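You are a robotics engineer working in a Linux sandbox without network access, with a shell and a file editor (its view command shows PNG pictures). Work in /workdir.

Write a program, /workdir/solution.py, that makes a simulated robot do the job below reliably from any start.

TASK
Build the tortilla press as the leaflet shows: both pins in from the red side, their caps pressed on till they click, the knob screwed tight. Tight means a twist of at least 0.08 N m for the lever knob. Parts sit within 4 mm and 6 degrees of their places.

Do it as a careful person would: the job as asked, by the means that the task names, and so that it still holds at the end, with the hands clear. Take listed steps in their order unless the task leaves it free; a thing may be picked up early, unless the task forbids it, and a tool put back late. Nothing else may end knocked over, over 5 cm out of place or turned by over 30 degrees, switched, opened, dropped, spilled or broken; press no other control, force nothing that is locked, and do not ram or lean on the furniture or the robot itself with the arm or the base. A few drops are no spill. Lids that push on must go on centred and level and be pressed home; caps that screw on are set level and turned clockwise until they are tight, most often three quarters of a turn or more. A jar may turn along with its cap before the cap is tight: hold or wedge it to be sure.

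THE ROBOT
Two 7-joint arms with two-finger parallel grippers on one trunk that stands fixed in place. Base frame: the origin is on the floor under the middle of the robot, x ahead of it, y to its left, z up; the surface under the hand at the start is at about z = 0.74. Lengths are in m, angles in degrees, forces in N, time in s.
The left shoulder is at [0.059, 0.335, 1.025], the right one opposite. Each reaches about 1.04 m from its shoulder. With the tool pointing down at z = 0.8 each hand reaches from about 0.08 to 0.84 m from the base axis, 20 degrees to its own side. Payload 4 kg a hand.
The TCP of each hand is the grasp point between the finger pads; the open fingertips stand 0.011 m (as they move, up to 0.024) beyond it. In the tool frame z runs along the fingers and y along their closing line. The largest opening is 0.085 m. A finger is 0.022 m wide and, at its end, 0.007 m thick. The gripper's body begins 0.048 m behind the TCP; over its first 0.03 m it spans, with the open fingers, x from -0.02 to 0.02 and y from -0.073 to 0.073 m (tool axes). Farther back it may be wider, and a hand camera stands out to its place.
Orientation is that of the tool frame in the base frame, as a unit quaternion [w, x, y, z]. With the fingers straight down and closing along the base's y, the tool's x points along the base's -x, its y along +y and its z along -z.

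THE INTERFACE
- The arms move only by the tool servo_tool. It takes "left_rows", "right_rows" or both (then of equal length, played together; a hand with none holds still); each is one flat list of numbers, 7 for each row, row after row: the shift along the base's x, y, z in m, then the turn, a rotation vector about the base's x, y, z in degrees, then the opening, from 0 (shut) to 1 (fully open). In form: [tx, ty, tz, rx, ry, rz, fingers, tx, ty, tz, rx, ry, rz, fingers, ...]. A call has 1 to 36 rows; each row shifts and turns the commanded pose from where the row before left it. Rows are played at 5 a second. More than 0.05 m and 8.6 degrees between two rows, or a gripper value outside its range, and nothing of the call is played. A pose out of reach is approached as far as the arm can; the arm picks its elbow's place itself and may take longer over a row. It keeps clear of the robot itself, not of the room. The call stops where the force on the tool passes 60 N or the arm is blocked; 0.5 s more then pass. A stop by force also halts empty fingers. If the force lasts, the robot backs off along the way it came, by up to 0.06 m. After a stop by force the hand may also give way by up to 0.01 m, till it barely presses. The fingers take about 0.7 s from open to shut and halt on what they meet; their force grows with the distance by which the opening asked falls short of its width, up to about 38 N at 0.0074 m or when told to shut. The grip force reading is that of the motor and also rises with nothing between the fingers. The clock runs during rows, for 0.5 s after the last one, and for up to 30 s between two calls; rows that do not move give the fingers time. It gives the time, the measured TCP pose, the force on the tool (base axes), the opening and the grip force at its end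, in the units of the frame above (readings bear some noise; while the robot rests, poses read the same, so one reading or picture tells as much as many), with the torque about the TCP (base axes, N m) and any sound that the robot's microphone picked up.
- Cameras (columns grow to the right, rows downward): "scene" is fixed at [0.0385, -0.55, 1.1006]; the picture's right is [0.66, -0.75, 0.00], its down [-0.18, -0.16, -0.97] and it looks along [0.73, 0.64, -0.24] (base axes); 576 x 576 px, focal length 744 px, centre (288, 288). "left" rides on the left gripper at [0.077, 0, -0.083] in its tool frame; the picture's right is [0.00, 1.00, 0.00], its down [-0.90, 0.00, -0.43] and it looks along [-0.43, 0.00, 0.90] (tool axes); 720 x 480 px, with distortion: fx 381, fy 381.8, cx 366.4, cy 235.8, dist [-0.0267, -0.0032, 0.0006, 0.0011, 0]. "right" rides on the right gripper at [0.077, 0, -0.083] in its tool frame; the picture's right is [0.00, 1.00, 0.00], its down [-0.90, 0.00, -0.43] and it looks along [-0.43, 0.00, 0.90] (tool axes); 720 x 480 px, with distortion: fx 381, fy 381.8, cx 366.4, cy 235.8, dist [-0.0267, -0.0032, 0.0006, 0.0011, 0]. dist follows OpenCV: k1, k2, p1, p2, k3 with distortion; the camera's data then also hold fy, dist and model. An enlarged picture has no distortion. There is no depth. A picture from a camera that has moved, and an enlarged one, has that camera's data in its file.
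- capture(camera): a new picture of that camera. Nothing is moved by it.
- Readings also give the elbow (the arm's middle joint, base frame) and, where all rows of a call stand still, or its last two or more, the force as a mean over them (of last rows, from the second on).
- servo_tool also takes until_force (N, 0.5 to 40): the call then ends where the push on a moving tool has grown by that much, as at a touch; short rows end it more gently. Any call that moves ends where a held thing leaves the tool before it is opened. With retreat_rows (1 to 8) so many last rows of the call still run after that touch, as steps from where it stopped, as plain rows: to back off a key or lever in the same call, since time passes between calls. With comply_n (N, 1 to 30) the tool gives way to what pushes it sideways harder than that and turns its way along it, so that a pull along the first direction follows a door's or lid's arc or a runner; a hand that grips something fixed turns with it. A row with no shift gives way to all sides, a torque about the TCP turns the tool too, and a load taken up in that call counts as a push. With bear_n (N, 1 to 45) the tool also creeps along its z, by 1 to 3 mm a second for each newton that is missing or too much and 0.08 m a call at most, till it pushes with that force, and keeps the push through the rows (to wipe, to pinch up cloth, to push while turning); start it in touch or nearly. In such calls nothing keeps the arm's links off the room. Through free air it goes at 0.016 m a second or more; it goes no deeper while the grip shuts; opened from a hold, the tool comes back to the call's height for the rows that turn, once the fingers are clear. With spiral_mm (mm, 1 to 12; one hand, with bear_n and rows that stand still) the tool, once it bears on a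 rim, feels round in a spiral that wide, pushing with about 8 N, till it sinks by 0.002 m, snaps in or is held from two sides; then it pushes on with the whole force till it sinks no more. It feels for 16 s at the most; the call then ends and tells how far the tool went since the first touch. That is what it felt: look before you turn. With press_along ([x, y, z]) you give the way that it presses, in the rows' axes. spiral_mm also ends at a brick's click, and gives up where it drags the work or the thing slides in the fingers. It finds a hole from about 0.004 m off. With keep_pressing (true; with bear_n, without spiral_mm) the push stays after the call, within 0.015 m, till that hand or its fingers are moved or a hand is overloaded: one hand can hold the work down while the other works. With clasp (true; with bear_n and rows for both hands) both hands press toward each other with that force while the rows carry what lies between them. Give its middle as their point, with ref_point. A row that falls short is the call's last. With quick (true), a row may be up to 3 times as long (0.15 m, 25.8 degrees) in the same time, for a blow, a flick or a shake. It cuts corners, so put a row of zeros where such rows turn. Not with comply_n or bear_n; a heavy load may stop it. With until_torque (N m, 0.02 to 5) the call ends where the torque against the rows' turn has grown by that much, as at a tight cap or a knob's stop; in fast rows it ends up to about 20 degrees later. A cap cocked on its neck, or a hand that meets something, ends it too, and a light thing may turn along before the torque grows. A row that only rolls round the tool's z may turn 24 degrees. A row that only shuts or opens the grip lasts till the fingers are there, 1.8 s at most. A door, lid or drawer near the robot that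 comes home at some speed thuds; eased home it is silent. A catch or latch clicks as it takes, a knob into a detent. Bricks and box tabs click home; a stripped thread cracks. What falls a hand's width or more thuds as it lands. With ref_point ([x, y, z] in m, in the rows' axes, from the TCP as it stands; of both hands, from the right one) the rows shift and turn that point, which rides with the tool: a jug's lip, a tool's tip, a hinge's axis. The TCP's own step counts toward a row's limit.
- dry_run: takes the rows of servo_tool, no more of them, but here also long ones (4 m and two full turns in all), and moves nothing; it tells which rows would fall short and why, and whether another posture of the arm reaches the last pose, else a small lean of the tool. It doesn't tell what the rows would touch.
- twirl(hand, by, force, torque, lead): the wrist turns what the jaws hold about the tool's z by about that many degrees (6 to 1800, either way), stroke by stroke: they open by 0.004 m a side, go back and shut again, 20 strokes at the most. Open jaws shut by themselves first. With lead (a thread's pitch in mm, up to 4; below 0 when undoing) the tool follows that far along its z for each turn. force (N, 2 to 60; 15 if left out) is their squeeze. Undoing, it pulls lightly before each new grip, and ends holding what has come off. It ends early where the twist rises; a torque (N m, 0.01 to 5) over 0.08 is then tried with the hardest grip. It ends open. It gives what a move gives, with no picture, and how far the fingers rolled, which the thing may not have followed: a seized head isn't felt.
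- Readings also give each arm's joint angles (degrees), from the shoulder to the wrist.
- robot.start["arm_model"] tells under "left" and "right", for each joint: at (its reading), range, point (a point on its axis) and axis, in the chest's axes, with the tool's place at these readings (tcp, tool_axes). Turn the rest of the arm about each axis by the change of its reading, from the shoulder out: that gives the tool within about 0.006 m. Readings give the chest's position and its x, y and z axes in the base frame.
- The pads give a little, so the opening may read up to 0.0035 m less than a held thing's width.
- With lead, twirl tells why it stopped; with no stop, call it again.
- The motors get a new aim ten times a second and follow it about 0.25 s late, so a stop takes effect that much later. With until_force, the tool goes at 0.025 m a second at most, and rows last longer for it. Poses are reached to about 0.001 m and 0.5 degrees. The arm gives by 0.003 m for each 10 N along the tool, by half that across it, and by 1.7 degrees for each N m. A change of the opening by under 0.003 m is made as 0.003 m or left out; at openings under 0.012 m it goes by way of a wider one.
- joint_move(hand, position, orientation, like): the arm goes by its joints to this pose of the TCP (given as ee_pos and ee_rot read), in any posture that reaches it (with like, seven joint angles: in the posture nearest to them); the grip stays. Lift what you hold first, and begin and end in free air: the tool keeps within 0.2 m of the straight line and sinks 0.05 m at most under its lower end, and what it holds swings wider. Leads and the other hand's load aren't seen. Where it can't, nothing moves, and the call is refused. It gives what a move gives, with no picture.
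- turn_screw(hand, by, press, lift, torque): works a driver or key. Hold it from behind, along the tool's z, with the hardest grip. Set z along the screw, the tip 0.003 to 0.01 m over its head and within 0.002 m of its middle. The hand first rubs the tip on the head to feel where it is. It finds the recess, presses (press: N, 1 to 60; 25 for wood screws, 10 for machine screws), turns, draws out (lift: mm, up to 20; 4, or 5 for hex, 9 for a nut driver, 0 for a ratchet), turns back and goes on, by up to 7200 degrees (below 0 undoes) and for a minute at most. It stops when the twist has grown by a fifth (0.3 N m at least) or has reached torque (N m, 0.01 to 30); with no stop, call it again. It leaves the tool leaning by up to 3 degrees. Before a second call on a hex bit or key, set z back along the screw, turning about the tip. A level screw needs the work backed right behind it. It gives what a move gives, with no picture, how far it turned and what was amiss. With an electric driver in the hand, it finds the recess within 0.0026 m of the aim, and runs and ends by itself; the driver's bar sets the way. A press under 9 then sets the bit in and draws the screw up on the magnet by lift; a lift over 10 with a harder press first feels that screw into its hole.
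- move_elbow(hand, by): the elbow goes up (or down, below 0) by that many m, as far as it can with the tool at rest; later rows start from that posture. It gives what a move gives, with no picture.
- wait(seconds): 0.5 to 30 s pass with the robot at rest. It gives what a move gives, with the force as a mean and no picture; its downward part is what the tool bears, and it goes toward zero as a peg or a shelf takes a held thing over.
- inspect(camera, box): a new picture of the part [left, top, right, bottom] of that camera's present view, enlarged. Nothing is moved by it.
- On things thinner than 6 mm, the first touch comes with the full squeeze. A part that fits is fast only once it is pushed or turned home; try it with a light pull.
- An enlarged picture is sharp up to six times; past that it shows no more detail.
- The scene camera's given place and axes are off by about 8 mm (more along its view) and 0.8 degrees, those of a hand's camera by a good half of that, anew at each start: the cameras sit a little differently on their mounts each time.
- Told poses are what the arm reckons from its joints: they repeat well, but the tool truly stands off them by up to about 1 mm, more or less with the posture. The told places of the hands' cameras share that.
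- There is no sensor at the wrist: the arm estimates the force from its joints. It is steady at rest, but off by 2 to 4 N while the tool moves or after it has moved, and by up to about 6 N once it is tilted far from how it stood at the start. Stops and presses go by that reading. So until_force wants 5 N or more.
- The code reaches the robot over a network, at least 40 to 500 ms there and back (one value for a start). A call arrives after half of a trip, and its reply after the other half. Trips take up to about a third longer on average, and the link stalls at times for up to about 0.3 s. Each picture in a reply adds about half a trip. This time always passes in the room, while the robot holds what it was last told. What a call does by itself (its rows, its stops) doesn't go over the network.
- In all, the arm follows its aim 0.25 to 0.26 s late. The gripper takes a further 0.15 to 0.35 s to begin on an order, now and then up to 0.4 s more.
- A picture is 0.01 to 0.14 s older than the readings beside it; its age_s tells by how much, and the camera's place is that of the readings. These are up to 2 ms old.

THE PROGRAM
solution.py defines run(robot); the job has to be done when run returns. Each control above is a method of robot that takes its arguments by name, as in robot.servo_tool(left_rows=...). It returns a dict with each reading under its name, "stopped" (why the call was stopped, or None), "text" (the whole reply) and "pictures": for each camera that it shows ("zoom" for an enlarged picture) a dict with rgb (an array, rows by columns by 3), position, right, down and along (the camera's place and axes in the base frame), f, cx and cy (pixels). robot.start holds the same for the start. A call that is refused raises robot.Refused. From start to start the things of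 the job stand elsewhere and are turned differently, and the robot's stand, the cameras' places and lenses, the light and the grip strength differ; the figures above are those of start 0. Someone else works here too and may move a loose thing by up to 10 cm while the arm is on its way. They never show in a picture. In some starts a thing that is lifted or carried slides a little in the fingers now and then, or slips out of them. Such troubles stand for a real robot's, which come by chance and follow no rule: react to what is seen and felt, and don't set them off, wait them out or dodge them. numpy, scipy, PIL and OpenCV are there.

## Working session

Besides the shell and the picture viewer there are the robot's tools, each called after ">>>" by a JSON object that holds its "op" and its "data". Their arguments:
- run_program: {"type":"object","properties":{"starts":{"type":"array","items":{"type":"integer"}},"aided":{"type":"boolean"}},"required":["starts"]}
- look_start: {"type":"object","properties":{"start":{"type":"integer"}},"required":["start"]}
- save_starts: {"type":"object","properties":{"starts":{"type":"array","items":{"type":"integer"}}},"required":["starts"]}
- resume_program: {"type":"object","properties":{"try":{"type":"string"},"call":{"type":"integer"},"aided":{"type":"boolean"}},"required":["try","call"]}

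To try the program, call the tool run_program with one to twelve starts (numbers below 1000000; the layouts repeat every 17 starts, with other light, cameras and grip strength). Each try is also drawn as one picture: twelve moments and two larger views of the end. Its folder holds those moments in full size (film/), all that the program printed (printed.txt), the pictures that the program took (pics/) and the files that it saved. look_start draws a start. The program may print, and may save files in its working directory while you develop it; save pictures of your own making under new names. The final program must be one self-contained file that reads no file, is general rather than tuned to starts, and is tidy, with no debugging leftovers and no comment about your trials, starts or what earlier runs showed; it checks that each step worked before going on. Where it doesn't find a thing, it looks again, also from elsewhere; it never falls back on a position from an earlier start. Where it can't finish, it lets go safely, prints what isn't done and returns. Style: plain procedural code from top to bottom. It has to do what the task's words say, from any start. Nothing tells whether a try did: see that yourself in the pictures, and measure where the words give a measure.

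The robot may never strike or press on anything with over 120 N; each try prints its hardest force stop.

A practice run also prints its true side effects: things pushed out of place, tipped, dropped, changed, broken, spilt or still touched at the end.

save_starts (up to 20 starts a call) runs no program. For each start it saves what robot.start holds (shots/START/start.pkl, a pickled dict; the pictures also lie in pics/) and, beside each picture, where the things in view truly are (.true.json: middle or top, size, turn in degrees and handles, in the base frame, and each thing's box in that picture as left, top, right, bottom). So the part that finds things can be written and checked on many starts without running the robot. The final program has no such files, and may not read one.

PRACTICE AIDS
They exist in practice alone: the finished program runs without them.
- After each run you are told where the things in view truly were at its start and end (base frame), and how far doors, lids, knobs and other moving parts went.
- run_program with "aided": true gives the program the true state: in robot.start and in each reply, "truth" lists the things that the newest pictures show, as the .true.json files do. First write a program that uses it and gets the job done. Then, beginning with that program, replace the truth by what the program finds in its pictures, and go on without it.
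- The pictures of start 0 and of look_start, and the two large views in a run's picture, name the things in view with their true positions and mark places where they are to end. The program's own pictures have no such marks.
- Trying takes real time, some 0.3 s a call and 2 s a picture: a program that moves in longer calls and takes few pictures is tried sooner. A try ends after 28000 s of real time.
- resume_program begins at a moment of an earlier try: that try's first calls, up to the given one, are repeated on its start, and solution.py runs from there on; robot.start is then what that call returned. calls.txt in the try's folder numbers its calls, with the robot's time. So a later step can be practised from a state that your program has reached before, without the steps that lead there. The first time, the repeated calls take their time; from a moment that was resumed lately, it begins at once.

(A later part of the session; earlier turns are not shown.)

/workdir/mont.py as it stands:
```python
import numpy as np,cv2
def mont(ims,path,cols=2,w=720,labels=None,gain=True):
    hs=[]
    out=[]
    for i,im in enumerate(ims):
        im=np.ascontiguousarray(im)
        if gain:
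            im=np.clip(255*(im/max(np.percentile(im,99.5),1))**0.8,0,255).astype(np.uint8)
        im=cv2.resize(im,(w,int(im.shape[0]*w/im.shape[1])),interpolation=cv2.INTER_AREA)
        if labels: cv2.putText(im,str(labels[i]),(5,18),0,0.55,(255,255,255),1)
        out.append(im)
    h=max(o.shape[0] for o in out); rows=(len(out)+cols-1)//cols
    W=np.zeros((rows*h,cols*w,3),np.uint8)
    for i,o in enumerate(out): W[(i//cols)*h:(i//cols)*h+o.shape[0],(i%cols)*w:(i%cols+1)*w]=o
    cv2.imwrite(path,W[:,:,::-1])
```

View /workdir/pics/m0.png

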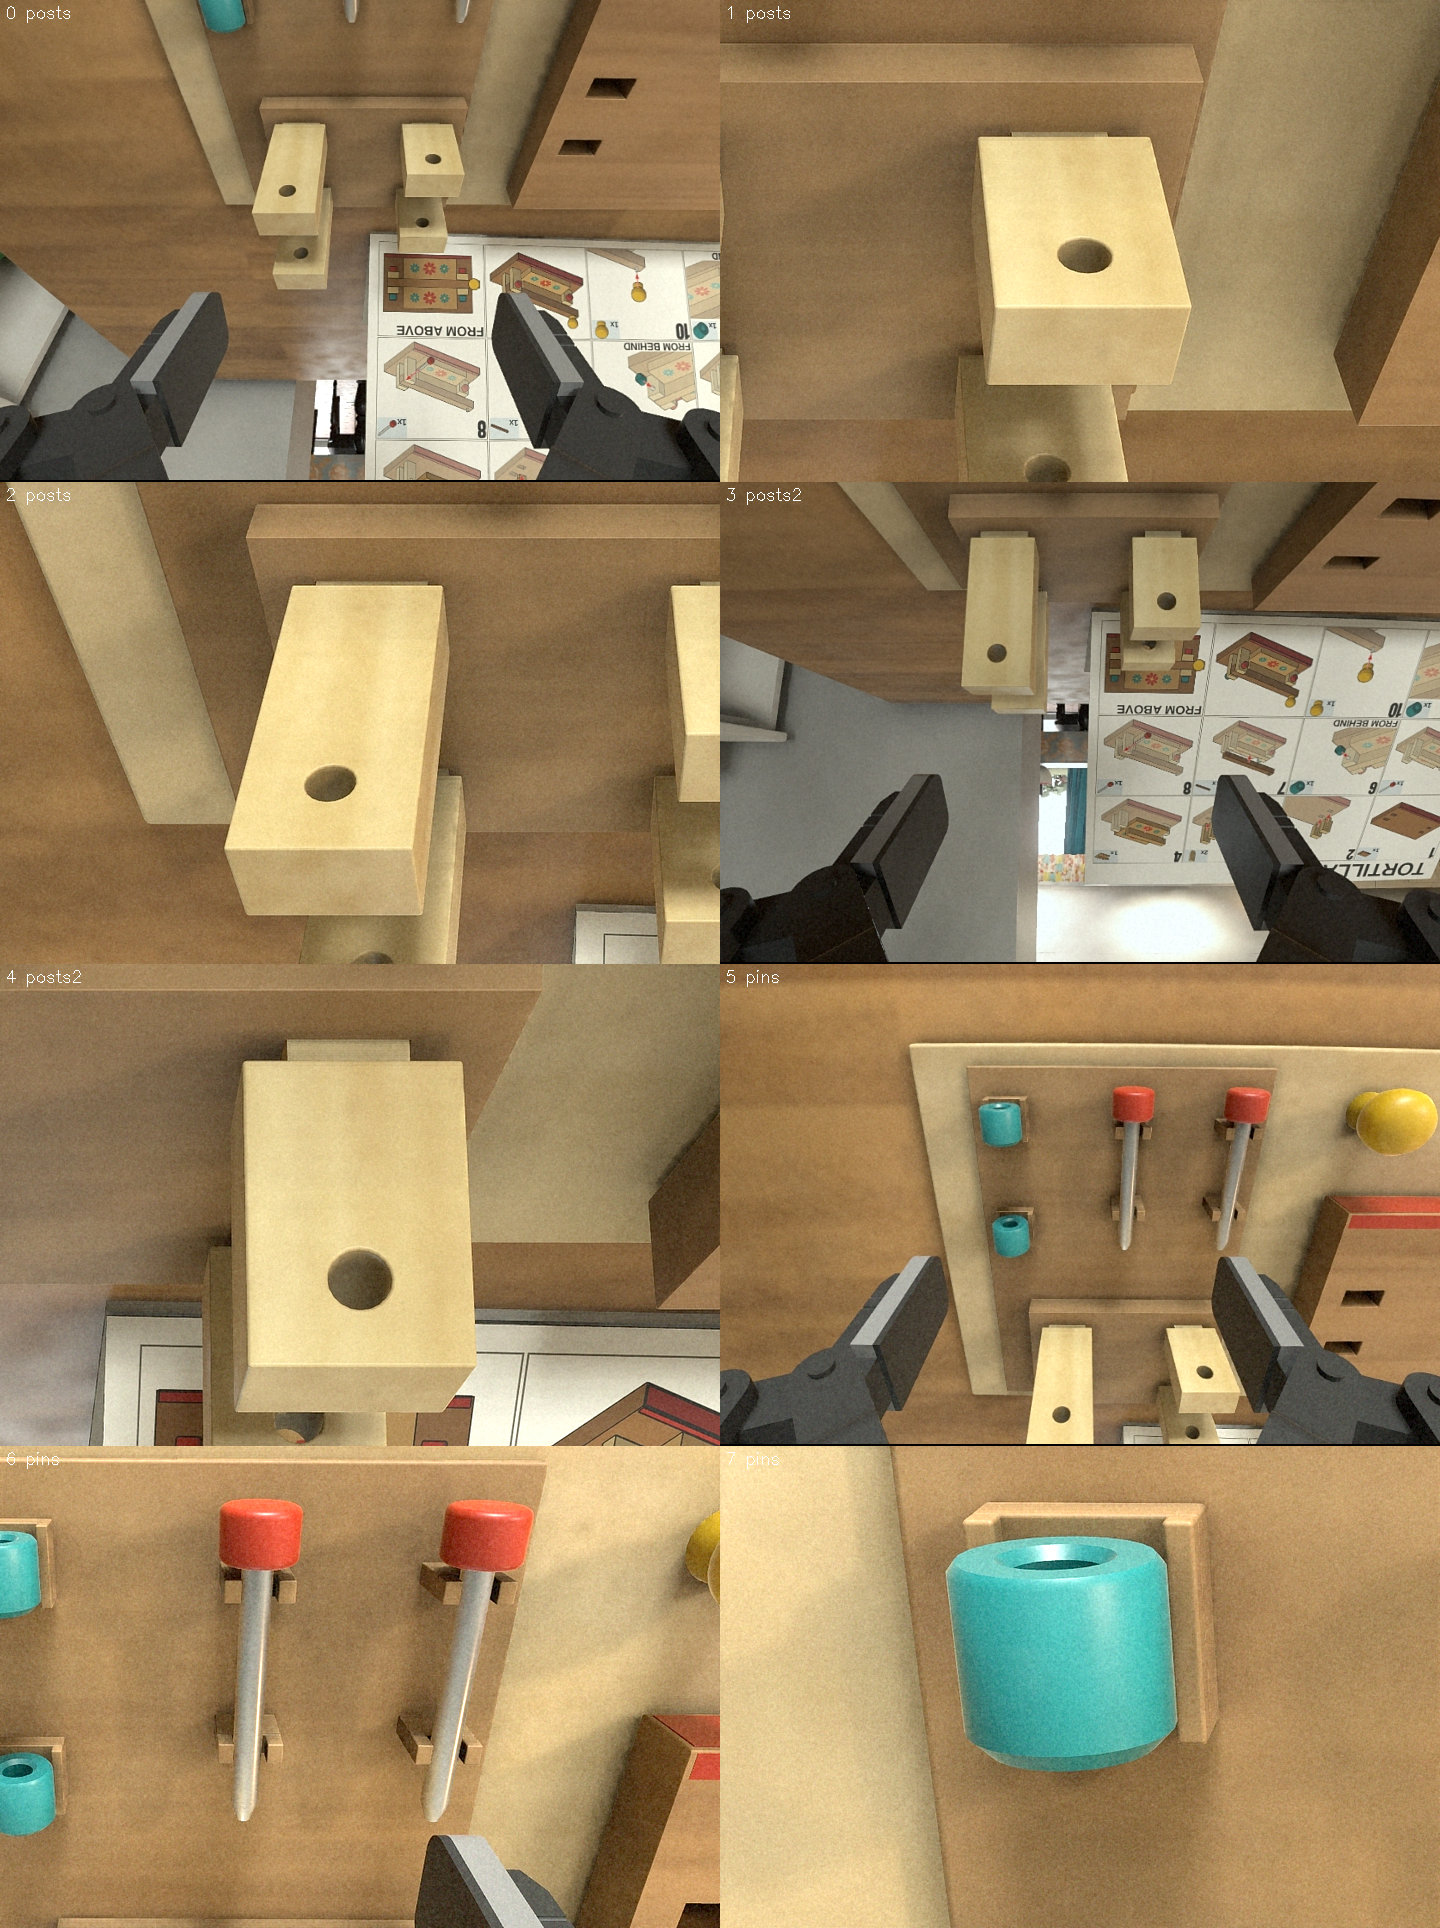

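View /workdir/pics/m1.png

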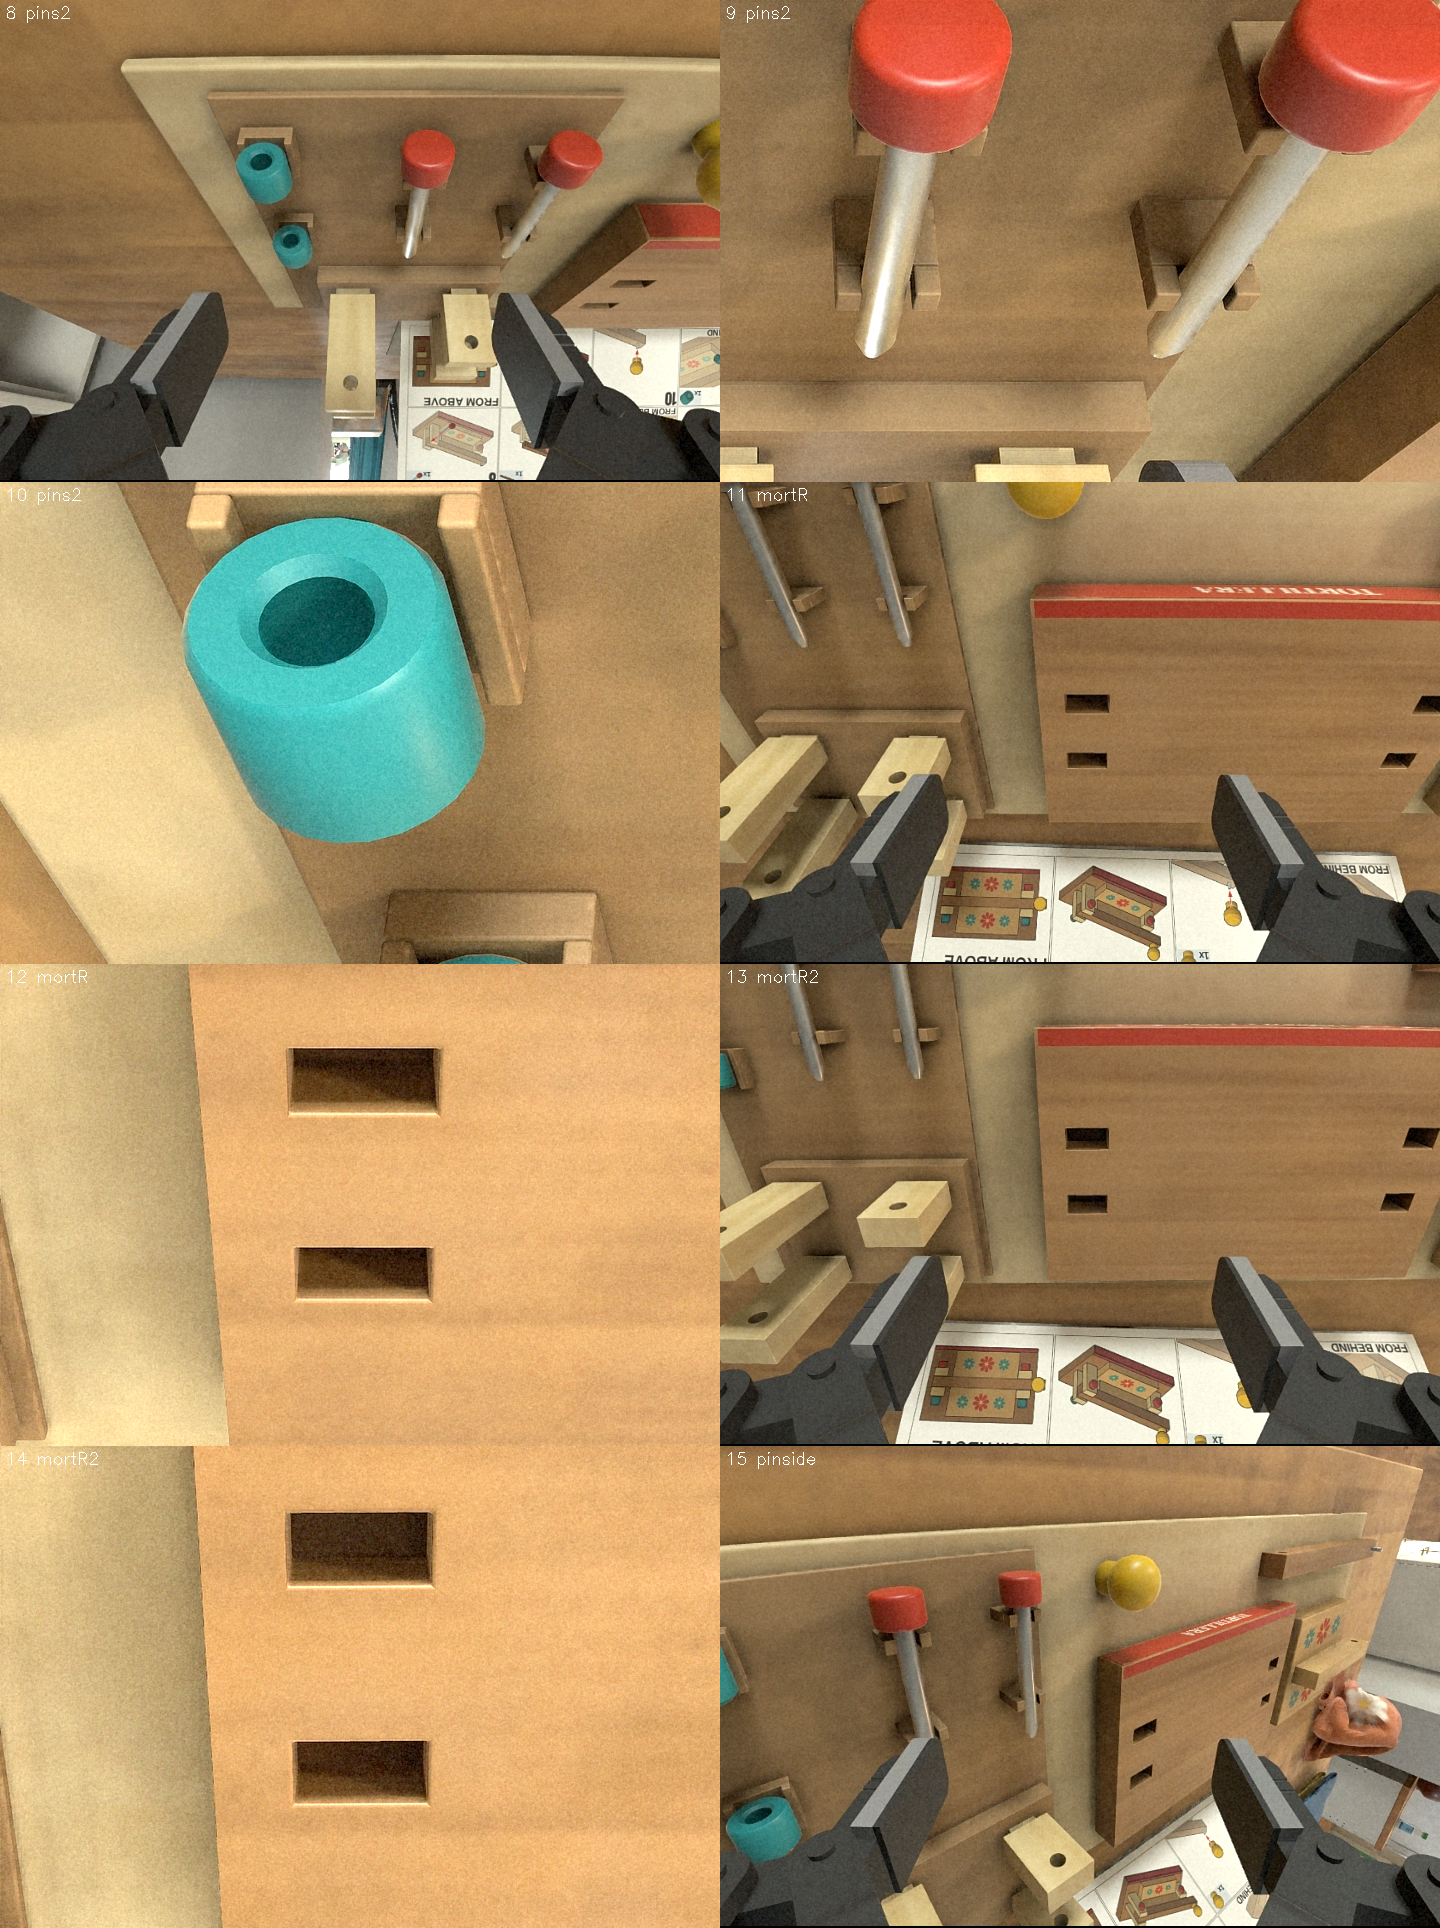

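View /workdir/pics/m2.png

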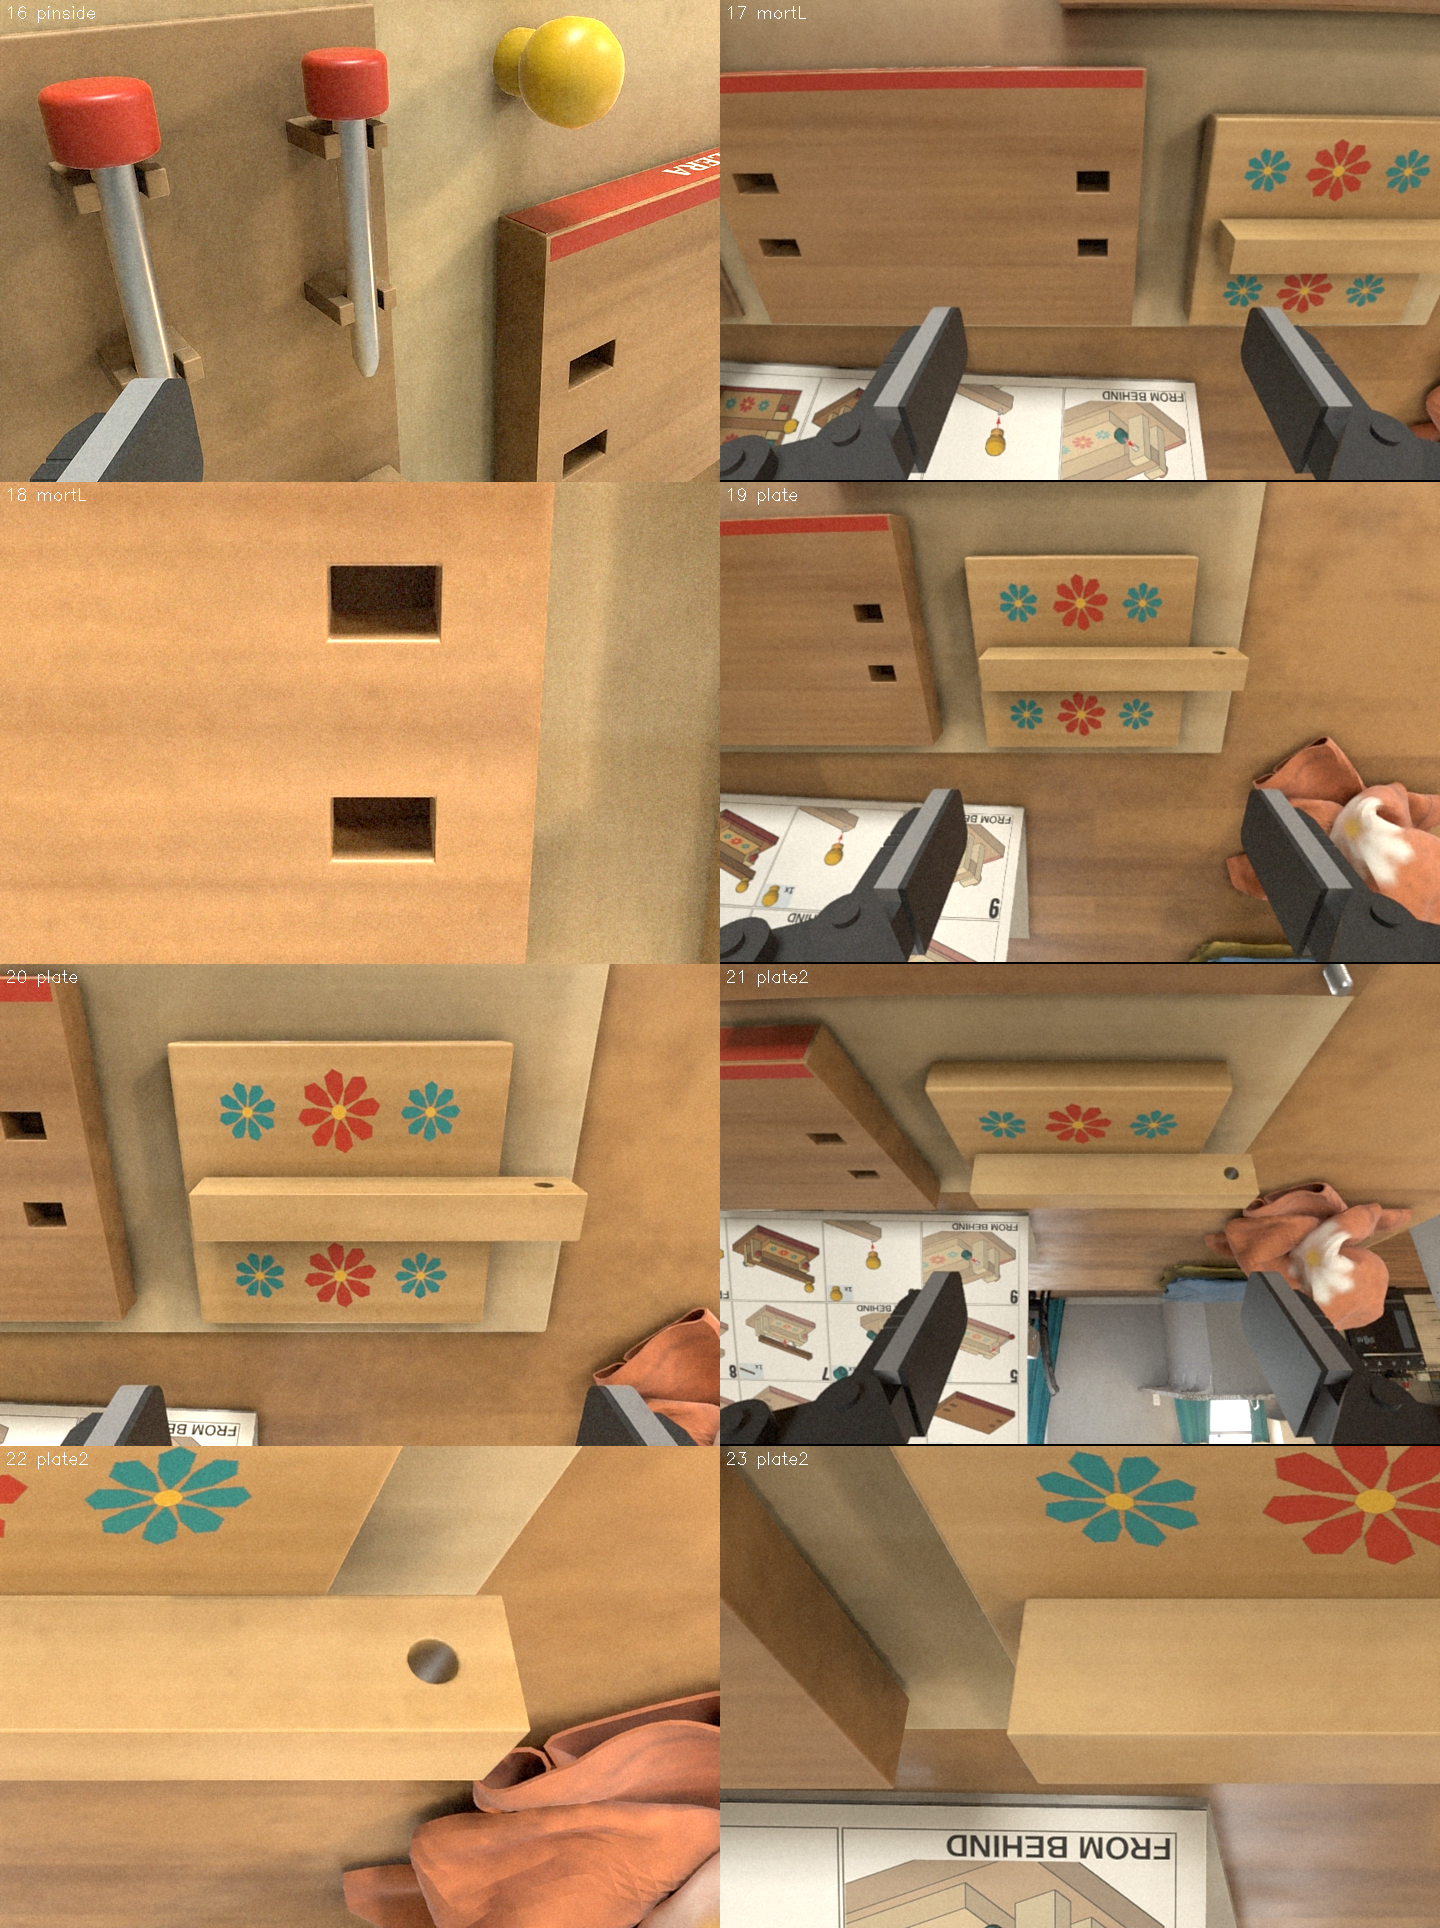

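View /workdir/pics/m3.png

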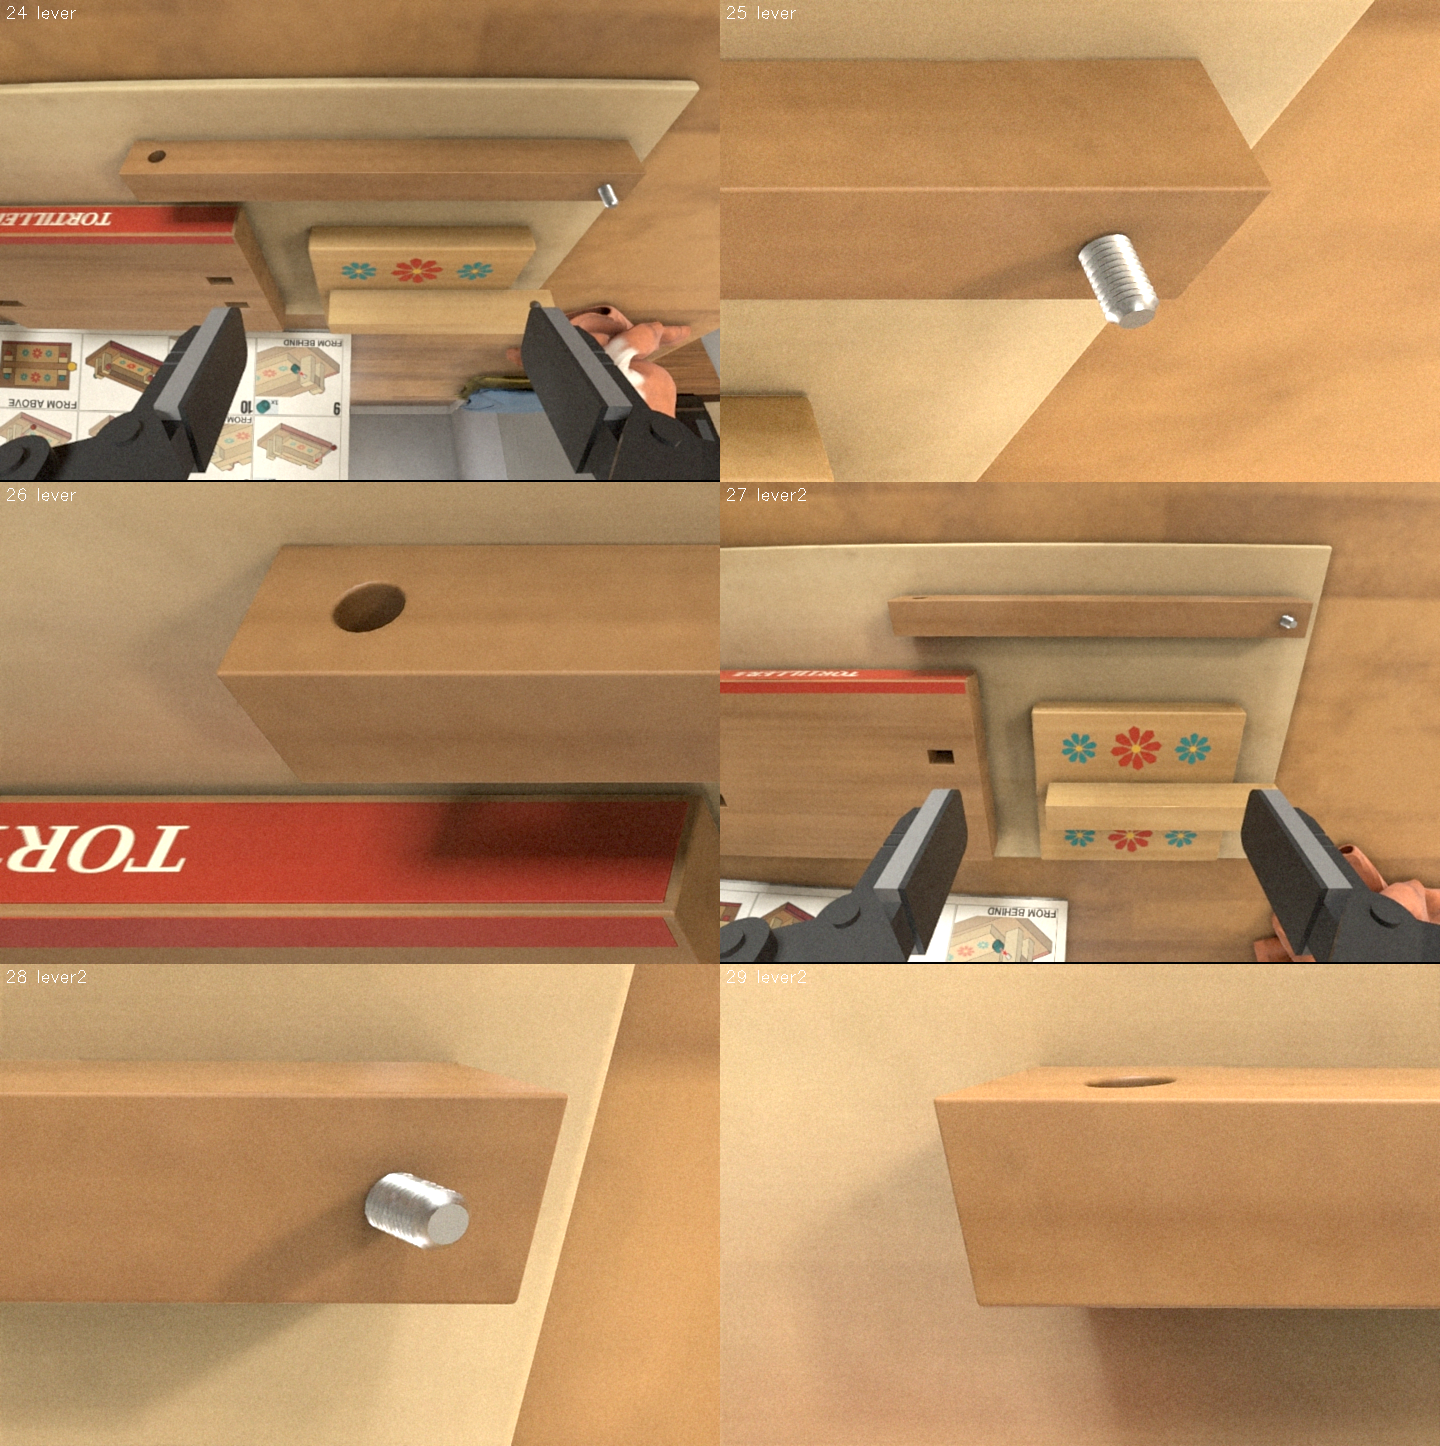

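```bash
cd /workdir; cat > bp.py <<'E'
import pickle,numpy as np,cv2
L=pickle.load(open('runs/004_start1/views.pkl','rb'))
def ray(c,u,v):
    x,y=(u-c['cx'])/c['f'],(v-c['cy'])/c.get('fy',c['f'])
    if 'dist' in c:
        x,y=cv2.undistortPoints(np.array([[[x,y]]]),np.eye(3),np.array(c['dist']))[0,0]
    return c['along']+x*c['right']+y*c['down']
def bp(i,pts,ax,val,name=''):
    c=L[i][4]; o=[]
    for u,v in pts:
        d=ray(c,u%720,v%482); t=(val-c['position'][ax])/d[ax]; o.append(np.round((c['position']+t*d)*1000,1).tolist())
    print(name,i,o)
bp(13,[(1036,1027),(1048,1280),(1038,1046)],2,.774,'base corners')
bp(14,[(287,1512),(434,1512),(435,1586),(287,1586),(293,1741),(429,1741),(430,1805),(294,1805)],2,.774,'mortR')
bp(17,[(1146,68),(1133,325),(1143,87)],2,.774,'base corners')
bp(18,[(328,565),(442,565),(441,641),(327,641),(331,797),(436,797),(436,861),(330,861)],2,.774,'mortL')
bp(4,[(244,1062),(462,1062),(477,1365),(247,1365),(328,1279),(393,1279),(360,1249),(360,1310)],0,.716,'short')
bp(4,[(287,1040),(409,1040)],0,.719,'tenon')
bp(2,[(293,586),(443,586),(413,849),(225,849),(304,783),(356,783)],0,.716,'tall')
bp(20,[(168,1047),(513,1047),(485,1323),(202,1323)],2,.766,'plate top')
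bp(20,[(190,1193),(587,1193),(581,1241),(193,1241)],2,.796,'rib top')
bp(22,[(502,1596),(529,1730),(407,1657),(459,1666),(433,1640),(433,1683)],0,.714,'rib front')
bp(23,[(1025,1599),(1008,1732)],0,.714,'rib front')
bp(20,[(247,1112),(338,1112),(431,1112),(260,1276),(340,1276),(420,1276),(299,1120),(379,1108)],2,.766,'flowers')
bp(25,[(1199,60),(1270,187)],0,.579,'lever front')
bp(26,[(283,545),(218,673),(333,612),(405,602),(369,582),(369,632)],0,.579,'lever front')
bp(28,[(567,1096),(517,1302),(392,1206)],2,.774,'lever top')
bp(28,[(448,1223),(428,1223),(469,1223)],2,.784,'stud')
bp(29,[(935,1101),(978,1305)],2,.774,'lever top')
bp(6,[(220,1520),(302,1520),(222,1560),(299,1560),(241,1580),(271,1580),(233,1800),(256,1800),(239,1820),(250,1820)],2,.770,'pin')
E
python3 bp.py
```

```text
base corners 13 [[626.9, -55.4, 774.0], [783.4, -56.9, 774.0], [635.9, -54.9, 774.0]]
mortR 14 [[678.8, -41.9, 774.0], [678.9, -17.8, 774.0], [691.6, -17.4, 774.0], [691.4, -42.2, 774.0], [720.1, -42.0, 774.0], [720.3, -17.9, 774.0], [733.1, -17.4, 774.0], [732.9, -42.2, 774.0]]
base corners 17 [[628.7, 200.1, 774.0], [788.8, 201.9, 774.0], [637.7, 199.1, 774.0]]
mortL 18 [[681.6, 164.6, 774.0], [681.6, 183.3, 774.0], [694.7, 183.4, 774.0], [694.7, 164.3, 774.0], [723.8, 164.7, 774.0], [723.8, 183.3, 774.0], [736.7, 183.7, 774.0], [736.7, 164.4, 774.0]]
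short 4 [[716.0, -148.0, 767.5], [716.0, -116.6, 767.5], [716.0, -116.6, 813.6], [716.0, -148.3, 813.7], [716.0, -136.8, 801.0], [716.0, -127.7, 800.9], [716.0, -132.2, 796.4], [716.0, -132.5, 805.6]]
tenon 4 [[719.0, -141.2, 761.9], [719.0, -123.3, 761.8]]
tall 2 [[716.0, -228.0, 764.9], [716.0, -196.2, 764.9], [716.0, -196.2, 841.3], [716.0, -228.1, 841.3], [716.0, -217.0, 825.2], [716.0, -207.7, 825.2]]
plate top 20 [[655.7, 241.0, 766.0], [655.6, 392.4, 766.0], [794.7, 394.8, 766.0], [794.8, 240.4, 766.0]]
rib top 20 [[712.8, 251.4, 796.0], [712.7, 423.8, 796.0], [735.1, 425.2, 796.0], [735.1, 250.1, 796.0]]
rib front 22 [[714.0, 425.0, 766.5], [714.0, 424.7, 794.1], [714.0, 405.3, 779.4], [714.0, 414.5, 781.3], [714.0, 410.6, 775.9], [714.0, 409.2, 784.7]]
rib front 23 [[714.0, 250.3, 766.6], [714.0, 250.6, 793.9]]
flowers 20 [[683.3, 273.6, 766.0], [683.3, 315.4, 766.0], [683.3, 358.2, 766.0], [766.5, 274.0, 766.0], [766.5, 315.9, 766.0], [766.5, 357.8, 766.0], [686.9, 297.4, 766.0], [681.5, 334.2, 766.0]]
lever front 25 [[579.0, 419.5, 745.6], [579.0, 419.3, 769.4]]
lever front 26 [[579.0, 155.6, 745.9], [579.0, 155.7, 770.0], [579.0, 166.8, 758.9], [579.0, 175.8, 757.1], [579.0, 169.8, 753.2], [579.0, 172.7, 762.6]]
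lever top 28 [[577.6, 417.0, 774.0], [598.9, 417.2, 774.0], [588.9, 401.5, 774.0]]
stud 28 [[588.6, 402.5, 784.0], [588.7, 400.4, 784.0], [588.6, 404.6, 784.0]]
lever top 29 [[578.2, 158.0, 774.0], [599.4, 157.9, 774.0]]
pin 6 [[566.5, -188.2, 770.0], [566.4, -168.6, 770.0], [576.1, -187.3, 770.0], [576.0, -168.5, 770.0], [581.1, -182.4, 770.0], [581.0, -175.0, 770.0], [644.5, -181.6, 770.0], [644.5, -175.1, 770.0], [651.3, -179.6, 770.0], [651.2, -176.4, 770.0]]
```

```bash
cd /workdir; cat > geo_fit.py <<'E'
# dev tool: bundle fit of geometry parameters, part poses and camera mounts
import pickle,numpy as np,cv2,sys
from scipy.spatial.transform import Rotation as Rot
from scipy.ndimage import map_coordinates
from mont import mont
L=pickle.load(open('runs/004_start1/views.pkl','rb'))
G=dict(bx=80,by=125,bz=26,mx=21,myl=99,myr=99,mw=6.4,mll=9.4,mlr=12.2,st0=79,st1=71,
 px=9,py=16,sh=46,shole=33,th=76,thole=60,hr=4.5,sz=771,tz=770,
 qx=70,qy0=-83,qy1=67,qz=20,rx=11,ry0=-72,ry1=98,rz=48,qhy=83,qhz=33,qhr=4.5,
 lx=11,ly=130.5,lz=25,lhy=-115,lhz=12,lhr=4.5,sty=115.5,stz=36,str=2.2,
 hd=10,h0=-44,h1=-31,pr=3.8,tip=44.5,tipr=1.8,cr=10,c0=-9,c1=9,cin=5.3,cin2=3.7,cin2d=1.5,cfr=9.2)
POSE={'base':[710,70,774,0],'s1':[725,-130,0,0],'s2':[780,-130,0,0],'t1':[725,-210,0,0],'t2':[780,-210,0,0],'plate':[725,326,748,0],'lever':[590,282,748,0],'p1':[610,-121,770,0],'p2':[610,-176,770,0],'c1':[584,-241,768,0],'c2':[649,-241,768,0]}
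V=dict(G)
for k,p in POSE.items():
    for i,a in enumerate('xyzw'): V[k+'.'+a]=p[i]
for h in('left','right'):
    for i in range(6): V[f'{h}{i}']=0.
grp=sorted({(l[0]) for l in L})
for g in grp:
    for i in range(6): V[f'v_{g}{i}']=0.
def seg(a,b,n=14):
    t=np.linspace(.08,.92,n)[:,None]; a=np.array(a,float);b=np.array(b,float); return np.c_[a+(b-a)*t,np.tile((b-a)/np.linalg.norm(b-a),(n,1))]
def box(lo,hi,n=14):
    o=[]
    for ax in range(3):
        for i in(0,1):
            for j in(0,1):
                a=np.array(lo,float);u,v=(ax+1)%3,(ax+2)%3
                a[u]=(lo,hi)[i][u];a[v]=(lo,hi)[j][v];b=a.copy();b[ax]=hi[ax];o.append(seg(a,b,n))
    return o
def rect(cx,cy,hx,hy,z,n=8):
    c=[(cx-hx,cy-hy,z),(cx+hx,cy-hy,z),(cx+hx,cy+hy,z),(cx-hx,cy+hy,z)]
    return [seg(c[i],c[(i+1)%4],n) for i in range(4)]
def circ(c,ax,r,n=24):
    t=np.linspace(0,2*np.pi,n,endpoint=False);u=np.eye(3)[(ax+1)%3];v=np.eye(3)[(ax+2)%3]
    return [np.c_[np.array(c)+r*(np.cos(t)[:,None]*u+np.sin(t)[:,None]*v),-np.sin(t)[:,None]*u+np.cos(t)[:,None]*v]]
def sil(x0,x1,r,C):
    d=np.hypot(C[1],C[2]);a=np.arctan2(C[2],C[1]);b=np.arccos(r/d)
    return [seg((x0,r*np.cos(a+s*b),r*np.sin(a+s*b)),(x1,r*np.cos(a+s*b),r*np.sin(a+s*b))) for s in(1,-1)]
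def part(k,g,C):
    if k=='base':
        B=[([-g['bx'],-g['by'],-g['bz']],[g['bx'],g['by'],0])];E=rect(0,0,g['bx'],g['by'],0,30)
        for s in(1,-1): E+=rect(s*g['mx'],g['myl'],g['mw'],g['mll'],0)+rect(s*g['mx'],-g['myr'],g['mw'],g['mlr'],0)
        E+=[seg((-g['st1'],-120,0),(-g['st1'],120,0),40)]
    elif k[0] in'st':
        z=g[k[0]+'z'];B=[([-g['px'],-g['py'],z],[g['px'],g['py'],z+g[k[0]+'h']])];E=box(*B[0])+circ((-g['px'],0,z+g[k[0]+'hole']),0,g['hr'])
    elif k=='plate':
        B=[([-g['qx'],g['qy0'],0],[g['qx'],g['qy1'],g['qz']]),([-g['rx'],g['ry0'],g['qz']],[g['rx'],g['ry1'],g['rz']])]
        E=box(*B[0])+box(*B[1],30)+circ((-g['rx'],g['qhy'],g['qhz']),0,g['qhr'])
    elif k=='lever':
        B=[([-g['lx'],-g['ly'],0],[g['lx'],g['ly'],g['lz']])];E=box(*B[0],30)+circ((-g['lx'],g['lhy'],g['lhz']),0,g['lhr'])+circ((0,g['sty'],g['stz']),2,g['str'])
    elif k[0]=='p':
        B=[([g['h0']+1,-7,-7],[g['h1'],7,7])];E=sil(g['h0']+2,g['h1']-2,g['hd'],C)+sil(g['h1']+8,35,g['pr'],C)
        E+=[e[(e[:,2]>3)] for e in circ((g['h1'],0,0),0,g['hd']-.3)]
        E+=[circ((g['tip'],0,0),0,g['tipr'])[0][4:9]]+[circ((g['h0'],0,0),0,g['hd']-.5)[0][15:22]]
    else:
        B=[([g['c0'],-7,-7],[g['c1'],7,7])];E=sil(g['c0']+1,g['c1']-2,g['cr'],C)+circ((g['c0'],0,0),0,g['cin'])+[circ((g['c0']+g['cin2d'],0,0),0,g['cin2'])[0][14:23]]
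    return B,np.vstack(E)
def cam(l,V):
    c=l[4];R=np.array([c['right'],c['down'],c['along']]).T;u,_,vt=np.linalg.svd(R);R=u@vt
    m=np.array([V[f'{l[1]}{i}']+V[f'v_{l[0]}{i}'] for i in range(6)])
    return c['position']*1000+R@m[:3],R@Rot.from_rotvec(m[3:],degrees=True).as_matrix()
def proj(c,C,R,P):
    d=(P-C)@R;z=np.maximum(d[:,2],1);x=d[:,0]/z;y=d[:,1]/z
    if 'dist' in c:
        k1,k2,p1,p2,k3=c['dist']; r2=np.minimum(x*x+y*y,3); s=1+k1*r2+k2*r2*r2
        x,y=x*s+2*p1*x*y+p2*(r2+2*x*x),y*s+p1*(r2+2*y*y)+2*p2*x*y
    return np.c_[c['cx']+c['f']*x-.5*OFF,c['cy']+c.get('fy',c['f'])*y-.5*OFF]
OFF=1
def world(l,V):
    C,R=cam(l,V);Ps=[];Bs=[];names=[]
    for k in POSE:
        t=np.array([V[k+'.'+a] for a in'xyz']);Q=Rot.from_euler('z',V[k+'.w'],degrees=True).as_matrix()
        B,E=part(k,V,(C-t)@Q)
        Ps.append(np.c_[E[:,:3]@Q.T+t,E[:,3:]@Q.T]);Bs+=[(t,Q,b) for b in B]
    return C,R,Ps,Bs
def hidden(P,C,Bs):
    h=np.zeros(len(P),bool)
    for t,Q,(lo,hi) in Bs:
        p=(P-t)@Q;d=(C-t)@Q-p;d[abs(d)<1e-9]=1e-9
        a=(np.array(lo)+.15-p)/d;b=(np.array(hi)-.15-p)/d
        t0=np.minimum(a,b).max(1);t1=np.maximum(a,b).min(1);h|=(t1>np.maximum(t0,0))&(t0<1)
    return h
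IM=[cv2.GaussianBlur(np.sqrt(l[4]['rgb'].astype(np.float32))*16,(0,0),1.0 if l[2] is None else 1.5) for l in L]
free=[k for k in V if k not in('base.z','plate.z','lever.z','base.x','base.y','base.w','bz','st0','cfr','c1','plate.y','h0','c0','tipr') and not (k[0] in 'st' and k.endswith('.z'))]
V0=dict(V)
def sig(k):
    if k.startswith('v_'): return .4 if int(k[-1])<3 else .08
    if k.startswith(('left','right')): return 5 if int(k[-1])<3 else .6
    return 5
prev=None
for it,rng in enumerate([6,6,4,3,2,1.5,1,.8,.8]):
    M=[]
    for l,im in zip(L,IM):
        c=l[4];C,R,Ps,Bs=world(l,V);P=np.vstack(Ps)
        u=proj(c,C,R,P[:,:3]);t=proj(c,C,R,P[:,:3]+P[:,3:]*.1)-u;t/=np.linalg.norm(t,axis=1)[:,None]+1e-9;n=np.c_[-t[:,1],t[:,0]]
        z=((P[:,:3]-C)@R)[:,2];H,W=im.shape[:2]
        ok=~hidden(P[:,:3],C,Bs)&(u[:,0]>5)&(u[:,0]<W-5)&(u[:,1]>5)&(u[:,1]<H-5)&(z>20)
        if l[2] is None: ok&=~((u[:,1]>285)&(abs(u[:,0]-366)>115))&(z<300)
        i=np.where(ok)[0];ppm=c['f']/z[i]
        s=np.linspace(-1,1,61)[None]*np.maximum(rng*ppm,2.5)[:,None]
        def prof(s):
            o=0
            for k in(-2,-1,0,1,2):
                q=u[i,None]+s[...,None]*n[i,None]+k*t[i,None]
                o=o+np.stack([map_coordinates(im[...,ch],[q[...,1],q[...,0]],order=1,mode='nearest') for ch in range(3)],-1)
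            return o/5
        g=np.linalg.norm(prof(s+.7)-prof(s-.7),axis=-1);j=(g*(1-.4*np.linspace(-1,1,61)**2)).argmax(1);gg=g[np.arange(len(i)),j]
        k=(j>0)&(j<60)&(gg>2.0)
        M.append((i[k],(u[i]+s[np.arange(len(i)),j][:,None]*n[i])[k],n[i][k],ppm[k],np.minimum(gg[k]/8,1)))
    def res(V):
        o=[]
        for l,(i,q,n,ppm,w) in zip(L,M):
            C,R,Ps,Bs=world(l,V);o.append(((proj(l[4],C,R,np.vstack(Ps)[i,:3])-q)*n).sum(1)/ppm)
        return np.concatenate(o)
    fr=[k for k in free if it>=3 or k.startswith(('left','right','v_'))] 
    r=res(V);J=np.array([(res({**V,k:V[k]+.01})-r)/.01 for k in fr]).T
    w0=np.concatenate([m[4] for m in M]);x=np.zeros(len(fr));pr=np.array([1/sig(k)**2 for k in fr]);x0=np.array([V[k]-V0[k] for k in fr])
    for _ in range(15):
        e=r+J@x;w=w0/(1+(e/(rng/4))**2)/.5**2;x=-np.linalg.solve(J.T@(J*w[:,None])+np.diag(pr),J.T@(w*r)+pr*x0)
    for k,d in zip(fr,x):V[k]+=d
    print(it,len(r),np.median(abs(e)),flush=True)
print({k:round(float(v),2) for k,v in V.items() if not k.startswith('v_')})
print({g:[round(float(V[f'v_{g}{i}']),2) for i in range(6)] for g in grp})
out=[]
for l,m in zip(L,M):
    C,R,Ps,Bs=world(l,V);P=np.vstack(Ps);im=l[4]['rgb'].copy();im=np.clip(255*(im/np.percentile(im,99.5))**.8,0,255).astype(np.uint8)
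    for p in proj(l[4],C,R,P[~hidden(P[:,:3],C,Bs),:3]):
        if abs(p).max()<2000: cv2.circle(im,(int(round(p[0])),int(round(p[1]))),1,(0,0,255),-1)
    out.append(im)
pickle.dump((V,out),open('geo.pkl','wb'))
mont([out[i] for i in(4,6,14,22,26,28)],'pics/m0.png',gain=False)
E
time python3 geo_fit.py
```

```text
0 8745 0.658255264028391
1 8969 0.46212013584062694
2 8949 0.3629999887673339
3 8772 0.16869721164770185
4 9031 0.12317818665348518
5 9049 0.10635650859784736
6 9031 0.09693543084225671
7 9014 0.09313649661354954
8 9002 0.09411846073419536
{'bx': 78.98, 'by': 125.12, 'bz': 26.0, 'mx': 21.04, 'myl': 98.19, 'myr': 98.07, 'mw': 6.02, 'mll': 9.18, 'mlr': 12.27, 'st0': 79.0, 'st1': 70.84, 'px': 8.82, 'py': 15.89, 'sh': 46.79, 'shole': 33.87, 'th': 75.76, 'thole': 59.86, 'hr': 4.44, 'sz': 770.36, 'tz': 770.39, 'qx': 69.84, 'qy0': -90.17, 'qy1': 60.1, 'qz': 20.21, 'rx': 10.84, 'ry0': -80.73, 'ry1': 92.41, 'rz': 48.13, 'qhy': 77.6, 'qhz': 34.18, 'qhr': 4.42, 'lx': 10.79, 'ly': 126.36, 'lz': 23.62, 'lhy': -110.55, 'lhz': 11.68, 'lhr': 4.35, 'sty': 112.51, 'stz': 34.45, 'str': 3.21, 'hd': 9.77, 'h0': -44.0, 'h1': -30.74, 'pr': 3.55, 'tip': 44.96, 'tipr': 1.8, 'cr': 9.89, 'c0': -9.0, 'c1': 9.0, 'cin': 4.21, 'cin2': 3.7, 'cin2d': 1.5, 'cfr': 9.2, 'base.x': 710.0, 'base.y': 70.0, 'base.z': 774.0, 'base.w': 0.0, 's1.x': 725.3, 's1.y': -130.3, 's1.z': 0.0, 's1.w': -0.14, 's2.x': 780.39, 's2.y': -130.32, 's2.z': 0.0, 's2.w': -0.15, 't1.x': 725.24, 't1.y': -210.31, 't1.z': 0.0, 't1.w': -0.06, 't2.x': 780.42, 't2.y': -210.2, 't2.z': 0.0, 't2.w': 0.06, 'plate.x': 725.27, 'plate.y': 326.0, 'plate.z': 748.0, 'plate.w': 0.02, 'lever.x': 590.08, 'lever.y': 277.39, 'lever.z': 748.0, 'lever.w': 0.02, 'p1.x': 610.33, 'p1.y': -120.92, 'p1.z': 769.99, 'p1.w': 0.23, 'p2.x': 610.33, 'p2.y':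 -176.41, 'p2.z': 770.06, 'p2.w': -0.51, 'c1.x': 584.59, 'c1.y': -241.06, 'c1.z': 768.74, 'c1.w': 0.07, 'c2.x': 650.31, 'c2.y': -241.2, 'c2.z': 768.19, 'c2.w': 0.2, 'left0': -5.3, 'left1': 0.27, 'left2': 1.0, 'left3': -0.17, 'left4': -0.11, 'left5': 0.04, 'right0': 2.38, 'right1': 3.01, 'right2': -1.85, 'right3': -0.25, 'right4': -0.15, 'right5': -0.05}
{'lever': [0.08, 0.09, 0.27, -0.0, 0.02, -0.06], 'lever2': [-0.15, -0.39, -0.07, 0.01, 0.0, -0.02], 'mortL': [-0.16, -0.01, -0.37, 0.01, -0.0, 0.02], 'mortR': [-0.01, 0.11, -0.09, -0.0, -0.0, 0.01], 'mortR2': [0.08, 0.1, 0.1, -0.01, -0.02, 0.0], 'pins': [0.1, 0.06, 0.16, 0.01, -0.02, -0.0], 'pins2': [-0.13, -0.3, -0.04, 0.04, 0.0, 0.02], 'pinside': [0.23, 0.01, -0.07, -0.05, 0.05, -0.05], 'plate': [0.13, -0.21, -0.07, -0.01, -0.02, 0.04], 'plate2': [0.06, 0.51, 0.25, -0.01, -0.0, 0.02], 'posts': [-0.25, -0.1, 0.06, -0.03, 0.02, 0.03], 'posts2': [-0.01, 0.14, -0.13, 0.05, -0.04, -0.01]}
real	2m41.423s
user	2m38.796s
sys	0m0.491s
```

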